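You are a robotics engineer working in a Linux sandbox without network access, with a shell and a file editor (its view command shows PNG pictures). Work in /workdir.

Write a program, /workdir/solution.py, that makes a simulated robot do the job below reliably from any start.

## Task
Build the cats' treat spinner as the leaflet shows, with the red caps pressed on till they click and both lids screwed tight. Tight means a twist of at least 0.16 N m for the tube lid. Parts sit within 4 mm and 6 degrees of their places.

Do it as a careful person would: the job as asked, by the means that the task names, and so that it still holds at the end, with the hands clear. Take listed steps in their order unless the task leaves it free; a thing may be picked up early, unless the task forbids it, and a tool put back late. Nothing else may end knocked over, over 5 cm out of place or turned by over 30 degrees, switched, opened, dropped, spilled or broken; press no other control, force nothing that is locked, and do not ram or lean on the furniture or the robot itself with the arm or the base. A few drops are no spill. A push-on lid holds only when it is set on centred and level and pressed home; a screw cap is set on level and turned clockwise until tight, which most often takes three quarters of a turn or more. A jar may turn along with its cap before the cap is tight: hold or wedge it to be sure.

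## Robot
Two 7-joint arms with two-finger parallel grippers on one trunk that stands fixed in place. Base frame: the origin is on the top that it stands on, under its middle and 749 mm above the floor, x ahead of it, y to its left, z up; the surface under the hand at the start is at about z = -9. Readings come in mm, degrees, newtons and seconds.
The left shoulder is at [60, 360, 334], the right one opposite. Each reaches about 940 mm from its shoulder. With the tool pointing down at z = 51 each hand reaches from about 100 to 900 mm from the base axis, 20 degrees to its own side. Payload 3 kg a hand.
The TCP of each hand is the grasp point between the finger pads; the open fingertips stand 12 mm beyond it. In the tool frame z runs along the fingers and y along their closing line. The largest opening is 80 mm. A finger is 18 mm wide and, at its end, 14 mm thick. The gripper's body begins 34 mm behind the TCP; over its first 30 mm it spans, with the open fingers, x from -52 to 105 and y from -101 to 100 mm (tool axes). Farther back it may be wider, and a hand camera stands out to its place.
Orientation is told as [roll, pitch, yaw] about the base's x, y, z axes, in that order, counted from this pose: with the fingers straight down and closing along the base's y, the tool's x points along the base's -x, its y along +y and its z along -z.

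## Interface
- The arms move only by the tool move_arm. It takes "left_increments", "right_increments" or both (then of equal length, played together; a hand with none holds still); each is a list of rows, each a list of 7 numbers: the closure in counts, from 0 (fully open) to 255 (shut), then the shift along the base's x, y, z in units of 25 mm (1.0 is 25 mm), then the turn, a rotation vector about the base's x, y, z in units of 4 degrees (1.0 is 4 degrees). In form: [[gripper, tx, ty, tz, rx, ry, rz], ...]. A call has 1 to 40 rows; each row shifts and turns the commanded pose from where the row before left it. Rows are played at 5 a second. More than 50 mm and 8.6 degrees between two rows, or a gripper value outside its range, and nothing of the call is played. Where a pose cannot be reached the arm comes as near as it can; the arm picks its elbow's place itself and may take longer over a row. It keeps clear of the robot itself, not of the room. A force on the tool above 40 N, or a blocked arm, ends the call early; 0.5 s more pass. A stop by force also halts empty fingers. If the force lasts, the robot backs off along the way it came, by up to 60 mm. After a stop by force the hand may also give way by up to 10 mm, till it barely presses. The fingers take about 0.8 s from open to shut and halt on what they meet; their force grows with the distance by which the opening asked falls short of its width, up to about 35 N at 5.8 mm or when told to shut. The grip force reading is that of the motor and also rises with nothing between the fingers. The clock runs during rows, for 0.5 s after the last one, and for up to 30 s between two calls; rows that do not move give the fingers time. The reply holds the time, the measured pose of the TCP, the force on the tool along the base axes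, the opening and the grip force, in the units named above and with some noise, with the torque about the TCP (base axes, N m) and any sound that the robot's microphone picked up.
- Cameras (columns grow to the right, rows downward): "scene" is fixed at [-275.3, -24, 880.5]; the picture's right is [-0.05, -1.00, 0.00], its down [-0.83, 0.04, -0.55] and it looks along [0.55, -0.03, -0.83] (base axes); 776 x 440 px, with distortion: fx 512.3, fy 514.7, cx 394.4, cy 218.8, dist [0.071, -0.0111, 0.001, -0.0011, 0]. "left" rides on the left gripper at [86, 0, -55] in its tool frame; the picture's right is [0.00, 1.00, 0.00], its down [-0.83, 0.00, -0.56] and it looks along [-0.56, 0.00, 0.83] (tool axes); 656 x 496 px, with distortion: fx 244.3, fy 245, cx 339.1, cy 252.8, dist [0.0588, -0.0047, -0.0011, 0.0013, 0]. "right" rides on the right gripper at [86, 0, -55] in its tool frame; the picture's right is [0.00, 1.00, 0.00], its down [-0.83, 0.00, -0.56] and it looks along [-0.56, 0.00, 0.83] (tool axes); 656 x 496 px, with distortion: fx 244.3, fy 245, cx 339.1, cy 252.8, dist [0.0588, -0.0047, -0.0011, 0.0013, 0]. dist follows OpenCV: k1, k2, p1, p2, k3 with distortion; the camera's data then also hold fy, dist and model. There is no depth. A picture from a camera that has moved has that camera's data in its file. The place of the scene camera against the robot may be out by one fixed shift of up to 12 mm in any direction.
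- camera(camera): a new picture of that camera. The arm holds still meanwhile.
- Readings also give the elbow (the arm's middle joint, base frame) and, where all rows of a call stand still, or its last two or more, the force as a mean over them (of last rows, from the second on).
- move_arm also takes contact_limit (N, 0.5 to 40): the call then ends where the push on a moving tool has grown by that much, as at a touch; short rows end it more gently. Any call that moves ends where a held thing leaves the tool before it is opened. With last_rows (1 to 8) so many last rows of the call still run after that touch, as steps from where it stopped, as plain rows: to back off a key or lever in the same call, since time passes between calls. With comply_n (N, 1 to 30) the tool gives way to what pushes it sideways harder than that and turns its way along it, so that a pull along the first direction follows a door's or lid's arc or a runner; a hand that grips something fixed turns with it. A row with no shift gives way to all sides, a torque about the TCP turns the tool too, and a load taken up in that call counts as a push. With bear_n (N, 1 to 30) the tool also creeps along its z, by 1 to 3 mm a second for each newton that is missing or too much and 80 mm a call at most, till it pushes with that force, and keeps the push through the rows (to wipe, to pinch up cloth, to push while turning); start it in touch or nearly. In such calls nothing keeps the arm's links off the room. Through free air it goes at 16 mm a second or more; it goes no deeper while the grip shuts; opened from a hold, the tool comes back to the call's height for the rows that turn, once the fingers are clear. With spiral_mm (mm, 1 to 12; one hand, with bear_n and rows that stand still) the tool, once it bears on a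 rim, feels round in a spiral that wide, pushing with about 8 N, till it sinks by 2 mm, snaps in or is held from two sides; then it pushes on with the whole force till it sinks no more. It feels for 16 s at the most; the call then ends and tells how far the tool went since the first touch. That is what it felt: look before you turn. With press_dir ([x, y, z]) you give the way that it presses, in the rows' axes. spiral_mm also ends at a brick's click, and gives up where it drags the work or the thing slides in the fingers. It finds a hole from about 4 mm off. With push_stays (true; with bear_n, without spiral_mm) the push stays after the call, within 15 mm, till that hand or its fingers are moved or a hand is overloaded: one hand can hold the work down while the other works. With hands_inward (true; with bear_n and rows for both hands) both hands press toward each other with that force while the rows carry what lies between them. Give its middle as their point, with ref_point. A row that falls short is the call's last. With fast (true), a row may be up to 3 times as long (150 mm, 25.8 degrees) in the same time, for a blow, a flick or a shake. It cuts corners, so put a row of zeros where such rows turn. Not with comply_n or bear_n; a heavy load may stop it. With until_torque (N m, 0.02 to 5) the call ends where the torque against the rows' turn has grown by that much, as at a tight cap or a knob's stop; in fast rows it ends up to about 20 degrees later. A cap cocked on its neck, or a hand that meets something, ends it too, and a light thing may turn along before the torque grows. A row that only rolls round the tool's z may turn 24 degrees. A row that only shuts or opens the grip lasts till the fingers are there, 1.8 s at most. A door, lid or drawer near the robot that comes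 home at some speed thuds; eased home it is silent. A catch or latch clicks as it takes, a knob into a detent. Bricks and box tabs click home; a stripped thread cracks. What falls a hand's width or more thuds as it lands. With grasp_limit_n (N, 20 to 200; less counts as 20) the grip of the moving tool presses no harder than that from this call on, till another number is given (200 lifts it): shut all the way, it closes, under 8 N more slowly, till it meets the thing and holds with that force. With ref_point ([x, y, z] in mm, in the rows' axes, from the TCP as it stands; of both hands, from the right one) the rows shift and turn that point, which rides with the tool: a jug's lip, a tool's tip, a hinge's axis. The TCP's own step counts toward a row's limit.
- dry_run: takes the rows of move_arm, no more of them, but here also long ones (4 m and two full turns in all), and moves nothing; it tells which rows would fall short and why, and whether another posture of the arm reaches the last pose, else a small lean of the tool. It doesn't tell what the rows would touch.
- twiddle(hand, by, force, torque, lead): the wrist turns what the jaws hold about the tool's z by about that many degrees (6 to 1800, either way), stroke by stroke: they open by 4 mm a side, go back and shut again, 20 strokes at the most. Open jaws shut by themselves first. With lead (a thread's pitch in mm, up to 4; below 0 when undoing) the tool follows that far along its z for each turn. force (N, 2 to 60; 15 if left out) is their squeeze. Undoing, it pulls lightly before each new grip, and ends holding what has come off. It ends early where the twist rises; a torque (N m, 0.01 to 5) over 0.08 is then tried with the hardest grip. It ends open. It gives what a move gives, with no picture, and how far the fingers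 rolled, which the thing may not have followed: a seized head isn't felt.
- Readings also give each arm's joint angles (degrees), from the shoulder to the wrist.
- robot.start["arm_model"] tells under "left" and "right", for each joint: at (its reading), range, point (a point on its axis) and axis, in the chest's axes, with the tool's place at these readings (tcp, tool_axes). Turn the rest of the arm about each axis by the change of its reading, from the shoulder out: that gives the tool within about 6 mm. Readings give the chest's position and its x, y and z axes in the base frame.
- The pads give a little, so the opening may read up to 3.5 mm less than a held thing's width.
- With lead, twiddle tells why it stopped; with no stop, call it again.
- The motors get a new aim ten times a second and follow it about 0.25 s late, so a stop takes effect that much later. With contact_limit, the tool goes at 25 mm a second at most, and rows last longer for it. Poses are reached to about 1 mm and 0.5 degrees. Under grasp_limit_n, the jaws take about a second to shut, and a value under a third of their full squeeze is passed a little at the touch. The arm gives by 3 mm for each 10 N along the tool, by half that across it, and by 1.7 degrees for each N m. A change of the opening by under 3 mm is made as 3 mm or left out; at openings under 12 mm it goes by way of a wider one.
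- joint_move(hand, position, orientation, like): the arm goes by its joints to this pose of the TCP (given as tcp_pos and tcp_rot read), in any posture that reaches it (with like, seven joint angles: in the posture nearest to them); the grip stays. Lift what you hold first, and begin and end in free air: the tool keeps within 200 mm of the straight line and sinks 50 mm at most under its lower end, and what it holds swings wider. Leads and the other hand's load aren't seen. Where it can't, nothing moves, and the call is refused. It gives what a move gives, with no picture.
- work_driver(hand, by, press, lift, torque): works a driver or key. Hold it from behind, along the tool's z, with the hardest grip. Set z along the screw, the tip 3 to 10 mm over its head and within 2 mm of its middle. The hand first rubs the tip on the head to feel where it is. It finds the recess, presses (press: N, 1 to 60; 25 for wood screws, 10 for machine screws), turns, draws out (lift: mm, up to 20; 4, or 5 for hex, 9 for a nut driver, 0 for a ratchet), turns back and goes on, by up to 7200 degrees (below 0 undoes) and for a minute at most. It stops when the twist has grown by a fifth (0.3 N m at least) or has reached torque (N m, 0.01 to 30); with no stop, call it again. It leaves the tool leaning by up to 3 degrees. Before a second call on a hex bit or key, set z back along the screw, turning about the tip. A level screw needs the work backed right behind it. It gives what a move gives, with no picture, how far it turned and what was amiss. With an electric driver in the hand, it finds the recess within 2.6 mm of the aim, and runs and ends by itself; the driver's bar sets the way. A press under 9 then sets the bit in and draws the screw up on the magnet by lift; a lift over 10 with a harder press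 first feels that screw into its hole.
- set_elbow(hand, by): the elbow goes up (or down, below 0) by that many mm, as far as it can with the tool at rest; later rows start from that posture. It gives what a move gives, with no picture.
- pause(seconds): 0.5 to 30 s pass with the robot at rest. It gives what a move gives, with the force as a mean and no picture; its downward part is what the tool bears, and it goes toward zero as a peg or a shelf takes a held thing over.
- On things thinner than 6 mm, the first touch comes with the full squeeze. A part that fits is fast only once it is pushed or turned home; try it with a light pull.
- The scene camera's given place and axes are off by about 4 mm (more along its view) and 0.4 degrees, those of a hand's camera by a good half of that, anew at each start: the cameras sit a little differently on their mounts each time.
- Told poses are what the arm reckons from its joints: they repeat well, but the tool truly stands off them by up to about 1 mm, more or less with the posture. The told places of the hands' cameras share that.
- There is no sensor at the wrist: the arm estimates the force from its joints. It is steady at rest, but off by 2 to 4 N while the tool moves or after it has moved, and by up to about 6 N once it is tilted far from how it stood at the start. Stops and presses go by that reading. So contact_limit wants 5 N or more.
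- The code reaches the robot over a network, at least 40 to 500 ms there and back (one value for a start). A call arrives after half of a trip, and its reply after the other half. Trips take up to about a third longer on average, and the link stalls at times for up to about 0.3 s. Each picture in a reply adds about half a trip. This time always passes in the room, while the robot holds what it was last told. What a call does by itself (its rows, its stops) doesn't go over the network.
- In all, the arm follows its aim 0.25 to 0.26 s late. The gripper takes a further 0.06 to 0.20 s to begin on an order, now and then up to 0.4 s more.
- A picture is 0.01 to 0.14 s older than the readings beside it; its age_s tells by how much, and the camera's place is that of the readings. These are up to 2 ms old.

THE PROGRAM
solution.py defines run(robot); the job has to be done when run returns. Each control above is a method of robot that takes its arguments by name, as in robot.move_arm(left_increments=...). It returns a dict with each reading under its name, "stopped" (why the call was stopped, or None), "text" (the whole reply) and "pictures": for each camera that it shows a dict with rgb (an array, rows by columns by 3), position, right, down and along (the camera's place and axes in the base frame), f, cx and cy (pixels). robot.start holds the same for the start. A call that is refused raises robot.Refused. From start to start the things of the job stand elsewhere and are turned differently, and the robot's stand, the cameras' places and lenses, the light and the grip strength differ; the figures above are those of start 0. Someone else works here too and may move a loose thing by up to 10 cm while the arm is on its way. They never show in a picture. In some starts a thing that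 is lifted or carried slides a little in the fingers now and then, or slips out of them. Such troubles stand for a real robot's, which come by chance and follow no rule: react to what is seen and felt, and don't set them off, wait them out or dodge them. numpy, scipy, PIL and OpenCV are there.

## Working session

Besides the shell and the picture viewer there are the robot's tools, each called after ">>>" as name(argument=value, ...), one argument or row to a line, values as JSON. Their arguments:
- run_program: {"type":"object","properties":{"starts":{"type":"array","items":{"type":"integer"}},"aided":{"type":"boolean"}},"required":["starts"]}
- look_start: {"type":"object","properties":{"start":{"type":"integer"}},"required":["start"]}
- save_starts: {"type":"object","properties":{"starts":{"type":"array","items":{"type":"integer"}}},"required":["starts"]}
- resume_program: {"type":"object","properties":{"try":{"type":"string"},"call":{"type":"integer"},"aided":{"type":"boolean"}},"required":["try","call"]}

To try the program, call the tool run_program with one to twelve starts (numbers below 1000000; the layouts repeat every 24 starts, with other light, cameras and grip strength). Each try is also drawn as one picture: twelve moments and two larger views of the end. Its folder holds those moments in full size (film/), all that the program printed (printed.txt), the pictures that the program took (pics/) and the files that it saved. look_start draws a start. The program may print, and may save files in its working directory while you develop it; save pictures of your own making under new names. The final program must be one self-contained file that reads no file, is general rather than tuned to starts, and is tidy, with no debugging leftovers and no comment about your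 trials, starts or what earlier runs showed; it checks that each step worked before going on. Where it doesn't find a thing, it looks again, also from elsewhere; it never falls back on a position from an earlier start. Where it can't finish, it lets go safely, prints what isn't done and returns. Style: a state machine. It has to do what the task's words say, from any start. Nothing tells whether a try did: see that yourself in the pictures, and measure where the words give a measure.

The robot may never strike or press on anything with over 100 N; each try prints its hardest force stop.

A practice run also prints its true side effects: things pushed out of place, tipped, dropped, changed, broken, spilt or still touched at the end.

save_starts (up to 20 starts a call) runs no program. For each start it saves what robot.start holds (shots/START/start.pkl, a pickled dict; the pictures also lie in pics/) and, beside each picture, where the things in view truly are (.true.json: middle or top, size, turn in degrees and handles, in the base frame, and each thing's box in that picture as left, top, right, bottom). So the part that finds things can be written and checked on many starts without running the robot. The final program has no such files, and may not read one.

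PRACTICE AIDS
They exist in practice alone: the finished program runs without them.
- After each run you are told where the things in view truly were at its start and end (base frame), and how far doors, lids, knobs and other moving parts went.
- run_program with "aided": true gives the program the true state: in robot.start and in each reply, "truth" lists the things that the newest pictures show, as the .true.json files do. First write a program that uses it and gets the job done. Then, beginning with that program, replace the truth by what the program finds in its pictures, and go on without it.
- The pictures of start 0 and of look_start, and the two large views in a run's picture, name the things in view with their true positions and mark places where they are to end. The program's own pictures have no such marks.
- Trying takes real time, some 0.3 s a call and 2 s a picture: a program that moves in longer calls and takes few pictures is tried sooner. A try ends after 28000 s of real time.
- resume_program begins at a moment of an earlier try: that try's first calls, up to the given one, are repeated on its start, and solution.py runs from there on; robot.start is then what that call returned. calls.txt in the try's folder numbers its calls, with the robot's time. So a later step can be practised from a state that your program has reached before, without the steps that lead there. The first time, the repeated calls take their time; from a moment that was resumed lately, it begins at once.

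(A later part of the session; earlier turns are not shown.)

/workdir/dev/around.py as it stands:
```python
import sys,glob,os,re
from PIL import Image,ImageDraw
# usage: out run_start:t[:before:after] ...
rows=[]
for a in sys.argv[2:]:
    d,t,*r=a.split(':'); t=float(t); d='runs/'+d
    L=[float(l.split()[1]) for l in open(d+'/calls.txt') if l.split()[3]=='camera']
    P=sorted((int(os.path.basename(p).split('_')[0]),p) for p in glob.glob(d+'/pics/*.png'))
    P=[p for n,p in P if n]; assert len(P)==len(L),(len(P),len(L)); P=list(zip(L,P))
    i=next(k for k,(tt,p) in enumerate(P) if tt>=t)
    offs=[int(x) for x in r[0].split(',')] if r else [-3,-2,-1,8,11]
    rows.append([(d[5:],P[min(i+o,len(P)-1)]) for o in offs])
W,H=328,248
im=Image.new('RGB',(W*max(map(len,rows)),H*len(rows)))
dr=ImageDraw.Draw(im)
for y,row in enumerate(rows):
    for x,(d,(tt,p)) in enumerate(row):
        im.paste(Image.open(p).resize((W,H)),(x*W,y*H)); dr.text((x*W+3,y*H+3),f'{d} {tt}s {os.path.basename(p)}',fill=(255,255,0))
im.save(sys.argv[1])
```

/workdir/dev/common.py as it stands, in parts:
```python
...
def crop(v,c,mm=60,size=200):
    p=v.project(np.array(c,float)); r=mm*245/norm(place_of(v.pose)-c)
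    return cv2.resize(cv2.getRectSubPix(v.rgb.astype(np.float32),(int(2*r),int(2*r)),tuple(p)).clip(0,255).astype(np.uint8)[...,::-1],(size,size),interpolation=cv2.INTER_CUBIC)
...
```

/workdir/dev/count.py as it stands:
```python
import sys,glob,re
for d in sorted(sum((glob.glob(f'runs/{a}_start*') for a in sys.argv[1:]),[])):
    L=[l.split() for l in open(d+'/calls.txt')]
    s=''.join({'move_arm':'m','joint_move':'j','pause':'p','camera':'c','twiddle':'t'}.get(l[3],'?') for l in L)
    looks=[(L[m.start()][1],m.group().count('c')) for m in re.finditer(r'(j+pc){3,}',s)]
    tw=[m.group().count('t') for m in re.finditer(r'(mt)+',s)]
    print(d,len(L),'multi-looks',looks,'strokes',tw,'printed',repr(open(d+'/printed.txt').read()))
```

```bash
cd /workdir && python3 dev/count.py 047
```

```text
runs/047_start4008 412 multi-looks [('5.8', 7)] strokes [12, 12] printed ''
runs/047_start4009 389 multi-looks [('7.0', 7)] strokes [12, 12] printed ''
runs/047_start4010 436 multi-looks [('6.1', 7), ('378.3', 4), ('398.8', 9)] strokes [12, 12] printed ''
runs/047_start4011 388 multi-looks [('6.1', 7)] strokes [12, 12] printed ''
runs/047_start4012 388 multi-looks [('5.9', 7)] strokes [12, 12] printed ''
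runs/047_start4013 357 multi-looks [('6.0', 7)] strokes [12, 12] printed ''
runs/047_start4014 465 multi-looks [('6.1', 7), ('404.3', 4), ('422.6', 9)] strokes [12, 12] printed ''
runs/047_start4015 411 multi-looks [('5.2', 7)] strokes [12, 12] printed ''
runs/047_start4016 385 multi-looks [('5.9', 7)] strokes [12, 12] printed ''
runs/047_start4017 470 multi-looks [('6.4', 7), ('74.8', 4), ('97.8', 9)] strokes [12, 12] printed ''
runs/047_start4018 459 multi-looks [('5.5', 7)] strokes [12, 12] printed ''
runs/047_start4019 371 multi-looks [('5.5', 7)] strokes [12, 13] printed ''
```

>>> run_program(
  starts=[4020,4021,4022,4023,4024,4025,4026,4027,4028,4029,4030,4031],
  aided=false,
)

```text
start 4020: the program ran to its end; ended at 772 s after 364 calls; force stops 0; side effects: none; picture: runs/048_start4020/film.png
truly, at the start (base frame, mm): spinner board middle [375.0, -143.0, 8.0], turned 18.0 degrees; slotted upright middle [284.0, 262.0, 0.0], turned -15.0 degrees; slotted upright middle [295.0, 168.0, 0.0], turned 3.0 degrees; slotted upright middle [297.0, 77.0, 0.0], turned -2.0 degrees; treat tube middle [624.0, -68.0, 39.0], turned 27.0 degrees; treat tube middle [451.0, -438.0, 39.0], turned 115.0 degrees; end cap middle [576.0, 327.0, 0.0], turned -59.0 degrees; end cap middle [435.0, 89.0, 0.0], turned -54.0 degrees; end cap middle [618.0, 26.0, 0.0], turned 41.0 degrees; tube lid middle [185.0, -203.0, 0.0], turned -163.0 degrees; tube lid middle [365.0, -437.0, 0.0], turned 2.0 degrees; leaflet middle [700.0, -363.0, 124.0], turned -89.0 degrees
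truly, at the end (base frame, mm): spinner board middle [375.0, -143.0, 8.0], turned 18.0 degrees; slotted upright middle [375.0, -143.0, 66.0], turned -162.0 degrees; slotted upright middle [300.0, -167.0, 66.0], turned -162.0 degrees; slotted upright middle [449.0, -119.0, 66.0], turned -162.0 degrees; treat tube middle [337.0, -155.0, 97.0], turned 18.0 degrees; treat tube middle [412.0, -131.0, 97.0], turned -162.0 degrees; end cap middle [449.0, -119.0, 133.0], turned -162.0 degrees; end cap middle [300.0, -167.0, 133.0], turned -162.0 degrees; end cap middle [375.0, -143.0, 133.0], turned -162.0 degrees; tube lid middle [412.0, -133.0, 141.0], turned -43.0 degrees; tube lid middle [337.0, -155.0, 141.0], turned -132.0 degrees

start 4021: the program ran to its end; ended at 999 s after 425 calls; force stops 0; side effects: none; picture: runs/048_start4021/film.png
truly, at the start (base frame, mm): spinner board middle [478.0, -205.0, 15.0], turned 83.0 degrees; slotted upright middle [445.0, 209.0, 7.0], turned 14.0 degrees; slotted upright middle [327.0, 112.0, 7.0], turned -10.0 degrees; slotted upright middle [360.0, -9.0, 7.0], turned 8.0 degrees; treat tube middle [545.0, -406.0, 46.0], turned -174.0 degrees; treat tube middle [493.0, -618.0, 46.0], turned -164.0 degrees; end cap middle [344.0, 310.0, 7.0], turned -105.0 degrees; end cap middle [520.0, 17.0, 7.0], turned 114.0 degrees; end cap middle [443.0, 84.0, 7.0], turned -95.0 degrees; tube lid middle [281.0, -243.0, 7.0], turned -105.0 degrees; tube lid middle [297.0, -484.0, 7.0], turned 11.0 degrees; leaflet middle [756.0, -450.0, 132.0], turned -85.0 degrees
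truly, at the end (base frame, mm): spinner board middle [478.0, -205.0, 15.0], turned 83.0 degrees; slotted upright middle [468.0, -282.0, 73.0], turned -97.0 degrees; slotted upright middle [488.0, -128.0, 73.0], turned -97.0 degrees; slotted upright middle [478.0, -205.0, 73.0], turned -97.0 degrees; treat tube middle [473.0, -244.0, 104.0], turned -97.0 degrees; treat tube middle [483.0, -166.0, 104.0], turned -97.0 degrees; end cap middle [468.0, -282.0, 141.0], turned -97.0 degrees; end cap middle [488.0, -128.0, 141.0], turned 83.0 degrees; end cap middle [478.0, -205.0, 141.0], turned -97.0 degrees; tube lid middle [483.0, -166.0, 148.0], turned 173.0 degrees; tube lid middle [473.0, -244.0, 148.0], turned -66.0 degrees

start 4022: the program ran to its end; ended at 912 s after 426 calls; force stops 0; side effects: none; picture: runs/048_start4022/film.png
truly, at the start (base frame, mm): spinner board middle [310.0, -183.0, 9.0], turned 118.0 degrees; slotted upright middle [75.0, 121.0, 1.0], turned 21.0 degrees; slotted upright middle [155.0, 72.0, 1.0], turned 40.0 degrees; slotted upright middle [239.0, 40.0, 1.0], turned 42.0 degrees; treat tube middle [404.0, 19.0, 40.0], turned -164.0 degrees; treat tube middle [385.0, -395.0, 40.0], turned 109.0 degrees; end cap middle [336.0, 137.0, 1.0], turned 4.0 degrees; end cap middle [471.0, -90.0, 1.0], turned -154.0 degrees; tube lid middle [499.0, -396.0, 1.0], turned -24.0 degrees; tube lid middle [491.0, -530.0, 1.0], turned 11.0 degrees; leaflet middle [742.0, -280.0, 125.0], turned -49.0 degrees
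truly, at the end (base frame, mm): spinner board middle [309.0, -183.0, 9.0], turned 117.0 degrees; slotted upright middle [345.0, -253.0, 67.0], turned 117.0 degrees; slotted upright middle [274.0, -114.0, 67.0], turned -63.0 degrees; slotted upright middle [309.0, -183.0, 67.0], turned 117.0 degrees; treat tube middle [327.0, -218.0, 98.0], turned 118.0 degrees; treat tube middle [291.0, -149.0, 98.0], turned 117.0 degrees; end cap middle [274.0, -114.0, 134.0], turned -62.0 degrees; end cap middle [345.0, -253.0, 134.0], turned 117.0 degrees; end cap middle [309.0, -183.0, 134.0], turned -63.0 degrees; tube lid middle [327.0, -218.0, 142.0], turned 88.0 degrees; tube lid middle [292.0, -149.0, 142.0], turned -3.0 degrees

start 4023: the program ran to its end; ended at 856 s after 393 calls; force stops 0; side effects: none; picture: runs/048_start4023/film.png
truly, at the start (base frame, mm): spinner board middle [273.0, -179.0, 16.0], turned 178.0 degrees; slotted upright middle [243.0, 188.0, 7.0], turned 1.0 degrees; slotted upright middle [267.0, 67.0, 7.0], turned 13.0 degrees; slotted upright middle [339.0, -11.0, 7.0], turned -6.0 degrees; treat tube middle [482.0, -113.0, 47.0], turned -167.0 degrees; treat tube middle [179.0, -492.0, 47.0], turned 42.0 degrees; end cap middle [494.0, 250.0, 8.0], turned -33.0 degrees; end cap middle [429.0, 91.0, 8.0], turned -63.0 degrees; tube lid middle [374.0, -664.0, 7.0], turned -78.0 degrees; tube lid middle [529.0, -250.0, 7.0], turned 86.0 degrees; leaflet middle [633.0, -526.0, 132.0], turned -90.0 degrees
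truly, at the end (base frame, mm): spinner board middle [273.0, -179.0, 16.0], turned 178.0 degrees; slotted upright middle [273.0, -179.0, 74.0], turned 178.0 degrees; slotted upright middle [195.0, -177.0, 74.0], turned 178.0 degrees; slotted upright middle [351.0, -181.0, 74.0], turned 178.0 degrees; treat tube middle [312.0, -180.0, 105.0], turned -2.0 degrees; treat tube middle [234.0, -178.0, 105.0], turned 178.0 degrees; end cap middle [351.0, -181.0, 141.0], turned -2.0 degrees; end cap middle [195.0, -177.0, 141.0], turned -1.0 degrees; end cap middle [273.0, -179.0, 141.0], turned 178.0 degrees; tube lid middle [234.0, -178.0, 149.0], turned 88.0 degrees; tube lid middle [312.0, -180.0, 149.0], turned 149.0 degrees

start 4024: the program ran to its end; ended at 1367 s after 643 calls; force stops 0; side effects: none; picture: runs/048_start4024/film.png
truly, at the start (base frame, mm): spinner board middle [562.0, 83.0, 9.0], turned -88.0 degrees; slotted upright middle [205.0, 373.0, 1.0], turned -16.0 degrees; slotted upright middle [422.0, 258.0, 1.0], turned 0.0 degrees; slotted upright middle [385.0, 59.0, 1.0], turned -4.0 degrees; treat tube middle [338.0, -224.0, 40.0], turned -38.0 degrees; treat tube middle [169.0, -207.0, 40.0], turned 29.0 degrees; end cap middle [378.0, 428.0, 1.0], turned 26.0 degrees; end cap middle [158.0, 61.0, 1.0], turned 29.0 degrees; end cap middle [104.0, 108.0, 1.0], turned -166.0 degrees; tube lid middle [396.0, -123.0, 1.0], turned 115.0 degrees; tube lid middle [353.0, -455.0, 1.0], turned 24.0 degrees; leaflet middle [609.0, -336.0, 125.0], turned -92.0 degrees
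truly, at the end (base frame, mm): spinner board middle [562.0, 83.0, 9.0], turned -88.0 degrees; slotted upright middle [565.0, 5.0, 67.0], turned -88.0 degrees; slotted upright middle [562.0, 83.0, 67.0], turned -88.0 degrees; slotted upright middle [560.0, 161.0, 67.0], turned -88.0 degrees; treat tube middle [564.0, 43.0, 98.0], turned 92.0 degrees; treat tube middle [561.0, 121.0, 98.0], turned 92.0 degrees; end cap middle [560.0, 161.0, 134.0], turned 92.0 degrees; end cap middle [562.0, 83.0, 134.0], turned -88.0 degrees; end cap middle [565.0, 5.0, 134.0], turned 92.0 degrees; tube lid middle [564.0, 43.0, 142.0], turned -148.0 degrees; tube lid middle [561.0, 121.0, 142.0], turned -57.0 degrees

start 4025: the program ran to its end; ended at 956 s after 463 calls; force stops 0; side effects: none; picture: runs/048_start4025/film.png
truly, at the start (base frame, mm): spinner board middle [409.0, -163.0, 10.0], turned 98.0 degrees; slotted upright middle [260.0, 119.0, 1.0], turned 27.0 degrees; slotted upright middle [350.0, 15.0, 1.0], turned 24.0 degrees; treat tube middle [307.0, -423.0, 41.0], turned 109.0 degrees; treat tube middle [405.0, -479.0, 41.0], turned 14.0 degrees; end cap middle [455.0, 62.0, 2.0], turned 108.0 degrees; end cap middle [194.0, -108.0, 2.0], turned 29.0 degrees; end cap middle [601.0, 167.0, 2.0], turned 135.0 degrees; tube lid middle [489.0, -386.0, 2.0], turned -143.0 degrees; tube lid middle [501.0, -623.0, 2.0], turned 152.0 degrees; leaflet middle [700.0, -342.0, 126.0], turned -88.0 degrees
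truly, at the end (base frame, mm): spinner board middle [410.0, -163.0, 10.0], turned 98.0 degrees; slotted upright middle [410.0, -163.0, 68.0], turned 98.0 degrees; slotted upright middle [399.0, -86.0, 68.0], turned -82.0 degrees; slotted upright middle [420.0, -240.0, 68.0], turned 98.0 degrees; treat tube middle [416.0, -201.0, 99.0], turned -82.0 degrees; treat tube middle [404.0, -124.0, 99.0], turned 98.0 degrees; end cap middle [399.0, -86.0, 135.0], turned 98.0 degrees; end cap middle [420.0, -240.0, 135.0], turned -82.0 degrees; end cap middle [410.0, -163.0, 135.0], turned 98.0 degrees; tube lid middle [415.0, -201.0, 143.0], turned 7.0 degrees; tube lid middle [403.0, -124.0, 143.0], turned 38.0 degrees

start 4026: the program ran to its end; ended at 1064 s after 424 calls; force stops 0; side effects: none; picture: runs/048_start4026/film.png
truly, at the start (base frame, mm): spinner board middle [256.0, -225.0, 12.0], turned -35.0 degrees; slotted upright middle [361.0, 206.0, 4.0], turned 18.0 degrees; slotted upright middle [276.0, 108.0, 4.0], turned 12.0 degrees; slotted upright middle [243.0, -45.0, 4.0], turned 7.0 degrees; treat tube middle [554.0, -217.0, 43.0], turned -75.0 degrees; treat tube middle [507.0, -455.0, 43.0], turned -17.0 degrees; end cap middle [235.0, 279.0, 4.0], turned 146.0 degrees; end cap middle [457.0, -85.0, 4.0], turned -108.0 degrees; end cap middle [419.0, 8.0, 4.0], turned -175.0 degrees; tube lid middle [448.0, -170.0, 4.0], turned -112.0 degrees; tube lid middle [580.0, -342.0, 4.0], turned -90.0 degrees; leaflet middle [777.0, -443.0, 128.0], turned -83.0 degrees
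truly, at the end (base frame, mm): spinner board middle [256.0, -225.0, 12.0], turned -35.0 degrees; slotted upright middle [256.0, -225.0, 70.0], turned 145.0 degrees; slotted upright middle [320.0, -270.0, 70.0], turned 145.0 degrees; slotted upright middle [192.0, -180.0, 70.0], turned 145.0 degrees; treat tube middle [288.0, -247.0, 101.0], turned -35.0 degrees; treat tube middle [224.0, -203.0, 101.0], turned 145.0 degrees; end cap middle [192.0, -180.0, 137.0], turned 145.0 degrees; end cap middle [320.0, -270.0, 137.0], turned -35.0 degrees; end cap middle [256.0, -225.0, 137.0], turned 145.0 degrees; tube lid middle [288.0, -248.0, 145.0], turned 25.0 degrees; tube lid middle [224.0, -203.0, 145.0], turned 25.0 degrees

start 4027: the program ran to its end; ended at 1068 s after 470 calls; force stops 0; side effects: none; picture: runs/048_start4027/film.png
truly, at the start (base frame, mm): spinner board middle [350.0, -190.0, 13.0], turned 26.0 degrees; slotted upright middle [118.0, 126.0, 4.0], turned 20.0 degrees; slotted upright middle [147.0, 3.0, 4.0], turned 44.0 degrees; slotted upright middle [261.0, -1.0, 4.0], turned 68.0 degrees; treat tube middle [458.0, -358.0, 44.0], turned 109.0 degrees; treat tube middle [708.0, -395.0, 44.0], turned 56.0 degrees; end cap middle [296.0, 198.0, 5.0], turned 139.0 degrees; end cap middle [356.0, 249.0, 5.0], turned 140.0 degrees; end cap middle [463.0, -24.0, 5.0], turned 43.0 degrees; tube lid middle [516.0, -262.0, 4.0], turned -72.0 degrees; tube lid middle [619.0, -334.0, 4.0], turned 54.0 degrees; leaflet middle [760.0, -111.0, 129.0], turned -48.0 degrees
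truly, at the end (base frame, mm): spinner board middle [350.0, -192.0, 13.0], turned 26.0 degrees; slotted upright middle [420.0, -157.0, 71.0], turned -153.0 degrees; slotted upright middle [350.0, -192.0, 71.0], turned -153.0 degrees; slotted upright middle [280.0, -227.0, 71.0], turned -154.0 degrees; treat tube middle [315.0, -210.0, 102.0], turned 26.0 degrees; end cap middle [420.0, -157.0, 138.0], turned 27.0 degrees; end cap middle [280.0, -227.0, 138.0], turned 26.0 degrees; end cap middle [350.0, -192.0, 138.0], turned 26.0 degrees; tube lid middle [315.0, -210.0, 146.0], turned 26.0 degrees; tube lid middle [385.0, -174.0, 146.0], turned -154.0 degrees

start 4028: the program ran to its end; ended at 785 s after 377 calls; force stops 0; side effects: none; picture: runs/048_start4028/film.png
truly, at the start (base frame, mm): spinner board middle [315.0, -172.0, 15.0], turned -14.0 degrees; slotted upright middle [282.0, 219.0, 6.0], turned 10.0 degrees; slotted upright middle [393.0, 123.0, 6.0], turned -3.0 degrees; slotted upright middle [411.0, 22.0, 6.0], turned 18.0 degrees; treat tube middle [526.0, -62.0, 46.0], turned -29.0 degrees; treat tube middle [319.0, -468.0, 46.0], turned 138.0 degrees; end cap middle [689.0, 131.0, 7.0], turned -170.0 degrees; end cap middle [510.0, 253.0, 7.0], turned 167.0 degrees; end cap middle [276.0, 102.0, 7.0], turned 94.0 degrees; tube lid middle [449.0, -458.0, 6.0], turned 139.0 degrees; tube lid middle [444.0, -364.0, 6.0], turned 92.0 degrees; leaflet middle [687.0, -345.0, 131.0], turned -70.0 degrees
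truly, at the end (base frame, mm): spinner board middle [315.0, -172.0, 15.0], turned -14.0 degrees; slotted upright middle [315.0, -172.0, 73.0], turned 166.0 degrees; slotted upright middle [240.0, -153.0, 73.0], turned 166.0 degrees; slotted upright middle [391.0, -191.0, 73.0], turned 166.0 degrees; treat tube middle [354.0, -182.0, 104.0], turned -14.0 degrees; treat tube middle [277.0, -162.0, 104.0], turned 166.0 degrees; end cap middle [315.0, -172.0, 140.0], turned 166.0 degrees; end cap middle [391.0, -191.0, 140.0], turned 166.0 degrees; end cap middle [240.0, -153.0, 140.0], turned 166.0 degrees; tube lid middle [354.0, -182.0, 147.0], turned 76.0 degrees; tube lid middle [277.0, -162.0, 147.0], turned -73.0 degrees

start 4029: the program ran to its end; ended at 1156 s after 502 calls; force stops 0; side effects: none; picture: runs/048_start4029/film.png
truly, at the start (base frame, mm): spinner board middle [257.0, -142.0, 8.0], turned 0.0 degrees; slotted upright middle [307.0, 174.0, -1.0], turned 10.0 degrees; slotted upright middle [353.0, 106.0, -1.0], turned 4.0 degrees; slotted upright middle [467.0, -26.0, -1.0], turned 8.0 degrees; treat tube middle [511.0, -396.0, 39.0], turned 14.0 degrees; treat tube middle [400.0, -289.0, 39.0], turned 61.0 degrees; end cap middle [612.0, -132.0, 0.0], turned -179.0 degrees; end cap middle [466.0, 103.0, 0.0], turned 21.0 degrees; end cap middle [637.0, 95.0, 0.0], turned 145.0 degrees; tube lid middle [545.0, -197.0, -1.0], turned -52.0 degrees; tube lid middle [572.0, -572.0, -1.0], turned -116.0 degrees; leaflet middle [790.0, -439.0, 124.0], turned -74.0 degrees
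truly, at the end (base frame, mm): spinner board middle [255.0, -143.0, 8.0], turned -1.0 degrees; slotted upright middle [255.0, -143.0, 66.0], turned 179.0 degrees; slotted upright middle [333.0, -144.0, 66.0], turned 179.0 degrees; slotted upright middle [177.0, -142.0, 66.0], turned 179.0 degrees; treat tube middle [216.0, -142.0, 97.0], turned 180.0 degrees; treat tube middle [294.0, -143.0, 97.0], turned -1.0 degrees; end cap middle [177.0, -142.0, 133.0], turned -1.0 degrees; end cap middle [255.0, -143.0, 133.0], turned 179.0 degrees; end cap middle [333.0, -144.0, 133.0], turned -1.0 degrees; tube lid middle [294.0, -143.0, 140.0], turned 31.0 degrees; tube lid middle [216.0, -142.0, 140.0], turned -174.0 degrees

start 4030: the program ran to its end; ended at 1118 s after 533 calls; force stops 0; side effects: none; picture: runs/048_start4030/film.png
truly, at the start (base frame, mm): spinner board middle [277.0, -172.0, 11.0], turned -17.0 degrees; slotted upright middle [344.0, 269.0, 2.0], turned -1.0 degrees; slotted upright middle [392.0, 176.0, 2.0], turned 11.0 degrees; slotted upright middle [326.0, 32.0, 2.0], turned -29.0 degrees; treat tube middle [394.0, -466.0, 42.0], turned -36.0 degrees; treat tube middle [556.0, -432.0, 42.0], turned 119.0 degrees; end cap middle [560.0, 213.0, 3.0], turned 49.0 degrees; end cap middle [630.0, 210.0, 3.0], turned -158.0 degrees; end cap middle [449.0, 59.0, 3.0], turned 172.0 degrees; tube lid middle [476.0, -117.0, 2.0], turned -99.0 degrees; tube lid middle [506.0, -279.0, 2.0], turned 114.0 degrees; leaflet middle [705.0, -348.0, 127.0], turned -89.0 degrees
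truly, at the end (base frame, mm): spinner board middle [277.0, -172.0, 11.0], turned -17.0 degrees; slotted upright middle [277.0, -172.0, 69.0], turned 163.0 degrees; slotted upright middle [351.0, -196.0, 69.0], turned 163.0 degrees; slotted upright middle [202.0, -149.0, 69.0], turned 163.0 degrees; treat tube middle [314.0, -184.0, 100.0], turned -18.0 degrees; treat tube middle [240.0, -161.0, 100.0], turned 162.0 degrees; end cap middle [277.0, -172.0, 136.0], turned -17.0 degrees; end cap middle [351.0, -196.0, 136.0], turned 163.0 degrees; end cap middle [202.0, -149.0, 136.0], turned 163.0 degrees; tube lid middle [314.0, -184.0, 143.0], turned -108.0 degrees; tube lid middle [240.0, -161.0, 143.0], turned -48.0 degrees

start 4031: the program ran to its end; ended at 831 s after 356 calls; force stops 0; side effects: none; picture: runs/048_start4031/film.png
truly, at the start (base frame, mm): spinner board middle [446.0, -186.0, 15.0], turned 116.0 degrees; slotted upright middle [309.0, 182.0, 7.0], turned 4.0 degrees; slotted upright middle [367.0, 123.0, 7.0], turned 6.0 degrees; slotted upright middle [413.0, 22.0, 7.0], turned 48.0 degrees; treat tube middle [480.0, -414.0, 46.0], turned -163.0 degrees; treat tube middle [476.0, -549.0, 46.0], turned -112.0 degrees; end cap middle [257.0, 283.0, 7.0], turned -42.0 degrees; end cap middle [498.0, 170.0, 7.0], turned 130.0 degrees; end cap middle [600.0, -119.0, 7.0], turned -4.0 degrees; tube lid middle [217.0, -170.0, 7.0], turned 49.0 degrees; tube lid middle [363.0, -465.0, 7.0], turned -71.0 degrees; leaflet middle [770.0, -409.0, 131.0], turned -78.0 degrees
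truly, at the end (base frame, mm): spinner board middle [446.0, -186.0, 15.0], turned 116.0 degrees; slotted upright middle [480.0, -256.0, 73.0], turned 116.0 degrees; slotted upright middle [446.0, -186.0, 73.0], turned 116.0 degrees; slotted upright middle [412.0, -116.0, 73.0], turned 116.0 degrees; treat tube middle [428.0, -152.0, 104.0], turned -64.0 degrees; treat tube middle [463.0, -221.0, 104.0], turned -64.0 degrees; end cap middle [480.0, -256.0, 140.0], turned -64.0 degrees; end cap middle [412.0, -116.0, 140.0], turned 116.0 degrees; end cap middle [446.0, -186.0, 140.0], turned 116.0 degrees; tube lid middle [428.0, -151.0, 148.0], turned -35.0 degrees; tube lid middle [463.0, -222.0, 148.0], turned -95.0 degrees
```

```bash
cd /workdir && python3 dev/count.py 048; md5sum solution.py
```

```text
runs/048_start4020 364 multi-looks [('6.0', 7)] strokes [12, 12] printed ''
runs/048_start4021 424 multi-looks [('6.2', 7), ('81.8', 4), ('110.3', 9)] strokes [12, 12] printed ''
runs/048_start4022 426 multi-looks [('6.0', 7)] strokes [12, 12] printed ''
runs/048_start4023 392 multi-looks [('5.9', 7)] strokes [12, 12] printed ''
runs/048_start4024 602 multi-looks [('6.6', 7), ('122.7', 6), ('399.0', 6), ('742.0', 4), ('761.7', 9), ('914.5', 6)] strokes [12, 12] printed ''
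runs/048_start4025 438 multi-looks [('5.3', 7), ('296.6', 4), ('314.2', 8)] strokes [12, 12] printed ''
runs/048_start4026 424 multi-looks [('6.4', 7)] strokes [12, 12] printed ''
runs/048_start4027 470 multi-looks [('6.1', 7), ('252.0', 8), ('414.2', 6)] strokes [12, 12] printed ''
runs/048_start4028 377 multi-looks [('5.1', 7)] strokes [12, 12] printed ''
runs/048_start4029 500 multi-looks [('6.5', 7), ('338.9', 4), ('358.1', 9), ('856.5', 4), ('875.7', 9)] strokes [12, 12] printed ''
runs/048_start4030 529 multi-looks [('5.7', 7), ('331.7', 4), ('348.6', 9), ('466.5', 19)] strokes [12, 12] printed ''
runs/048_start4031 356 multi-looks [('5.9', 7)] strokes [12, 12] printed ''
c1303f47cdfb99b35a71b382aa2825d9  solution.py
```

```bash
cd /workdir && python3 dev/around.py /tmp/a.png 047_start4010:378:-2,-1,2,8 047_start4014:404:-2,-1,2,8 047_start4017:74:-2,-1,4,8 048_start4021:81:-2,-1,4,8 048_start4024:742:-2,-1,2,8 
python3 dev/around.py /tmp/b.png 048_start4025:296:-2,-1,2,8 048_start4027:252:-2,-1,2,7 048_start4029:338:-2,-1,2,8 048_start4029:856:-2,-1,2,8 048_start4030:331:-2,-1,2,8 048_start4030:466:-2,-1,8,15
for a in 047_start4010:355:379 047_start4014:380:405 047_start4017:55:75 048_start4021:60:82 048_start4024:715:743 048_start4025:272:297 048_start4027:215:253 048_start4029:315:339 048_start4029:832:857 048_start4030:308:332 048_start4030:440:467; do IFS=: read s a b <<< $a; echo -n "$s: "; awk -v a=$a -v b=$b '$2>=a&&$2<=b{printf "%s:%s ",$1,substr($4,1,3)}' runs/$s/calls.txt; echo; done
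python3 -c "
from PIL import Image
Image.open('runs/048_start4027/film.png').crop((0,600,1280,1000)).save('/tmp/c.png')"
```

```text
047_start4010: 176:pau 177:cam 178:mov 179:pau 180:cam 181:mov 182:mov 183:mov 184:mov 185:joi 186:mov 187:joi 
047_start4014: 215:mov 216:mov 217:pau 218:cam 219:mov 220:joi 221:joi 222:mov 223:joi 224:joi 225:pau 226:cam 227:mov 228:pau 229:cam 230:mov 231:mov 232:joi 
047_start4017: 26:mov 27:joi 28:pau 29:cam 30:mov 31:pau 32:cam 33:mov 34:joi 
048_start4021: 26:mov 27:joi 28:pau 29:cam 30:mov 31:pau 32:cam 33:mov 34:joi 
048_start4024: 344:joi 345:pau 346:cam 347:mov 348:pau 349:cam 350:mov 351:mov 352:mov 353:joi 354:mov 355:joi 356:mov 357:joi 
048_start4025: 142:joi 143:pau 144:cam 145:mov 146:pau 147:cam 148:mov 149:mov 150:mov 151:mov 152:joi 153:joi 154:mov 155:joi 
048_start4027: 100:mov 101:mov 102:mov 103:pau 104:cam 105:mov 106:mov 107:joi 108:pau 109:cam 110:mov 111:pau 112:cam 113:mov 114:mov 115:mov 116:joi 117:mov 118:mov 119:joi 
048_start4029: 146:joi 147:joi 148:pau 149:cam 150:mov 151:pau 152:cam 153:mov 154:mov 155:mov 156:mov 157:mov 158:joi 
048_start4029: 377:mov 378:pau 379:cam 380:mov 381:mov 382:mov 383:joi 384:pau 385:cam 386:mov 387:mov 388:mov 389:joi 
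048_start4030: 160:pau 161:cam 162:mov 163:pau 164:cam 165:mov 166:mov 167:mov 168:mov 169:joi 170:joi 171:joi 172:mov 173:joi 
048_start4030: 222:joi 223:joi 224:pau 225:cam 226:mov 227:pau 228:cam 229:mov 230:mov 231:mov 232:joi 233:joi 234:mov 235:mov 236:joi 
```

View /tmp/c.png

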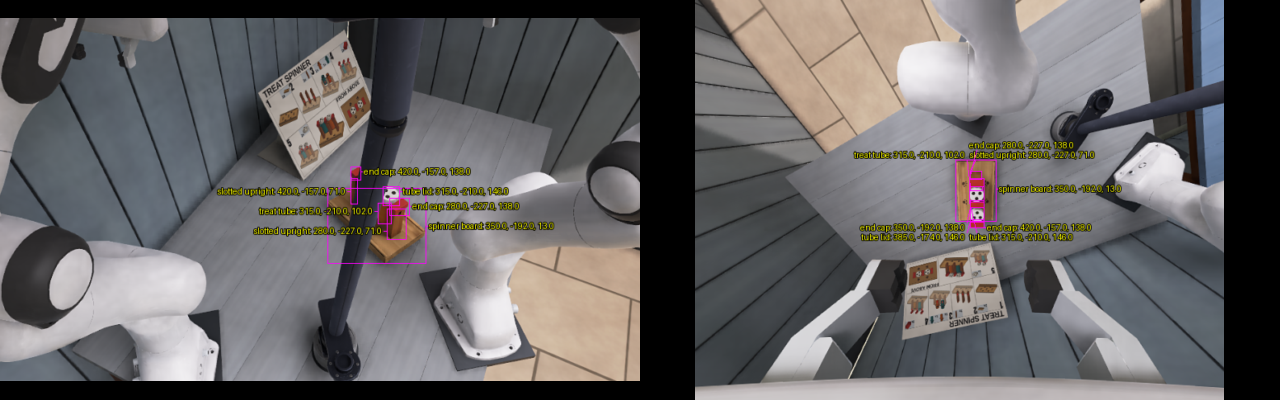

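View /tmp/a.png

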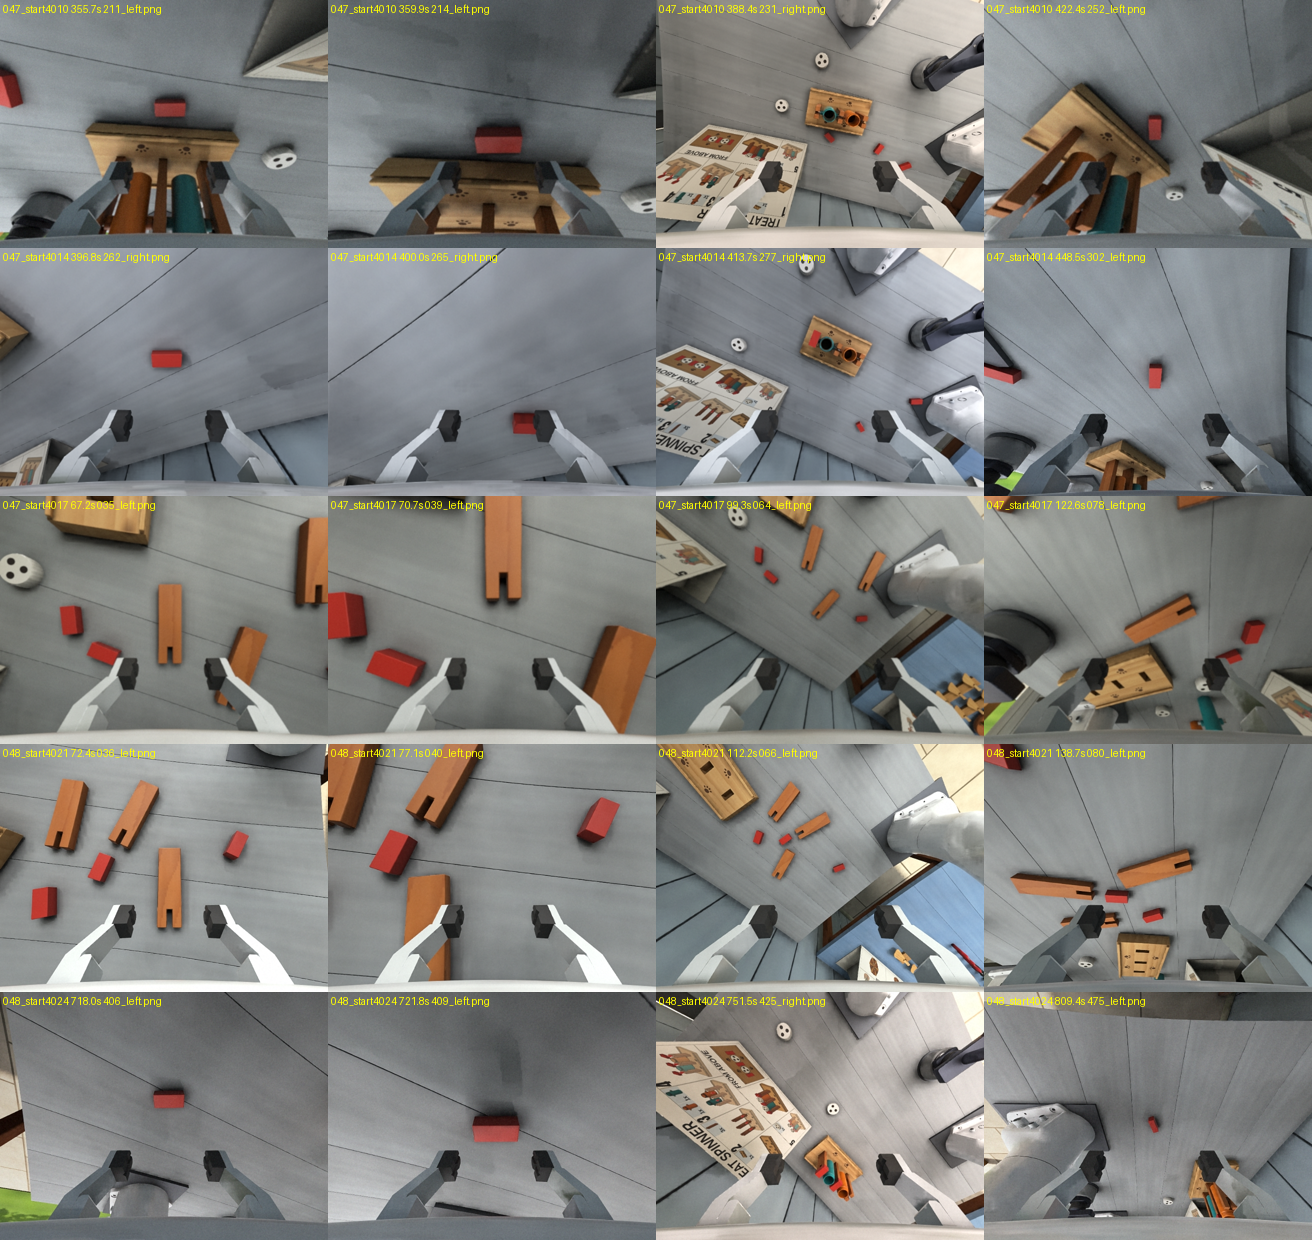

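View /tmp/b.png

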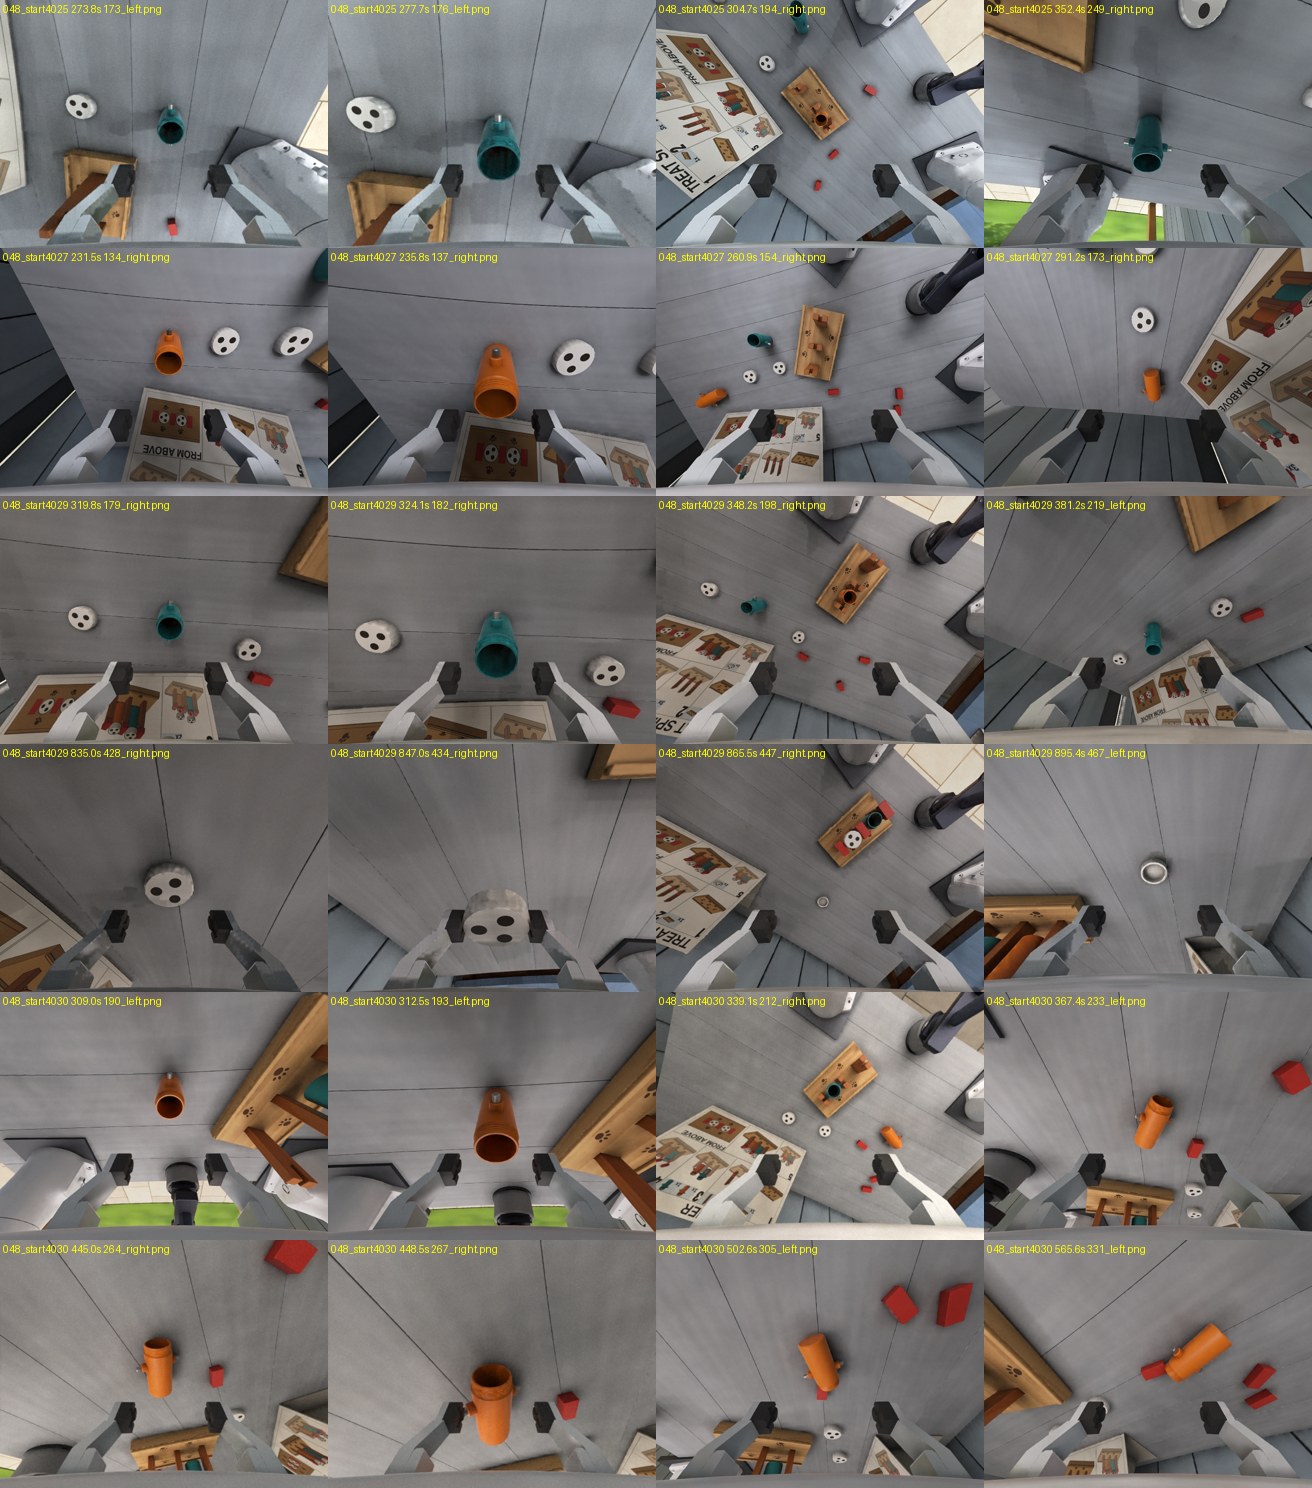

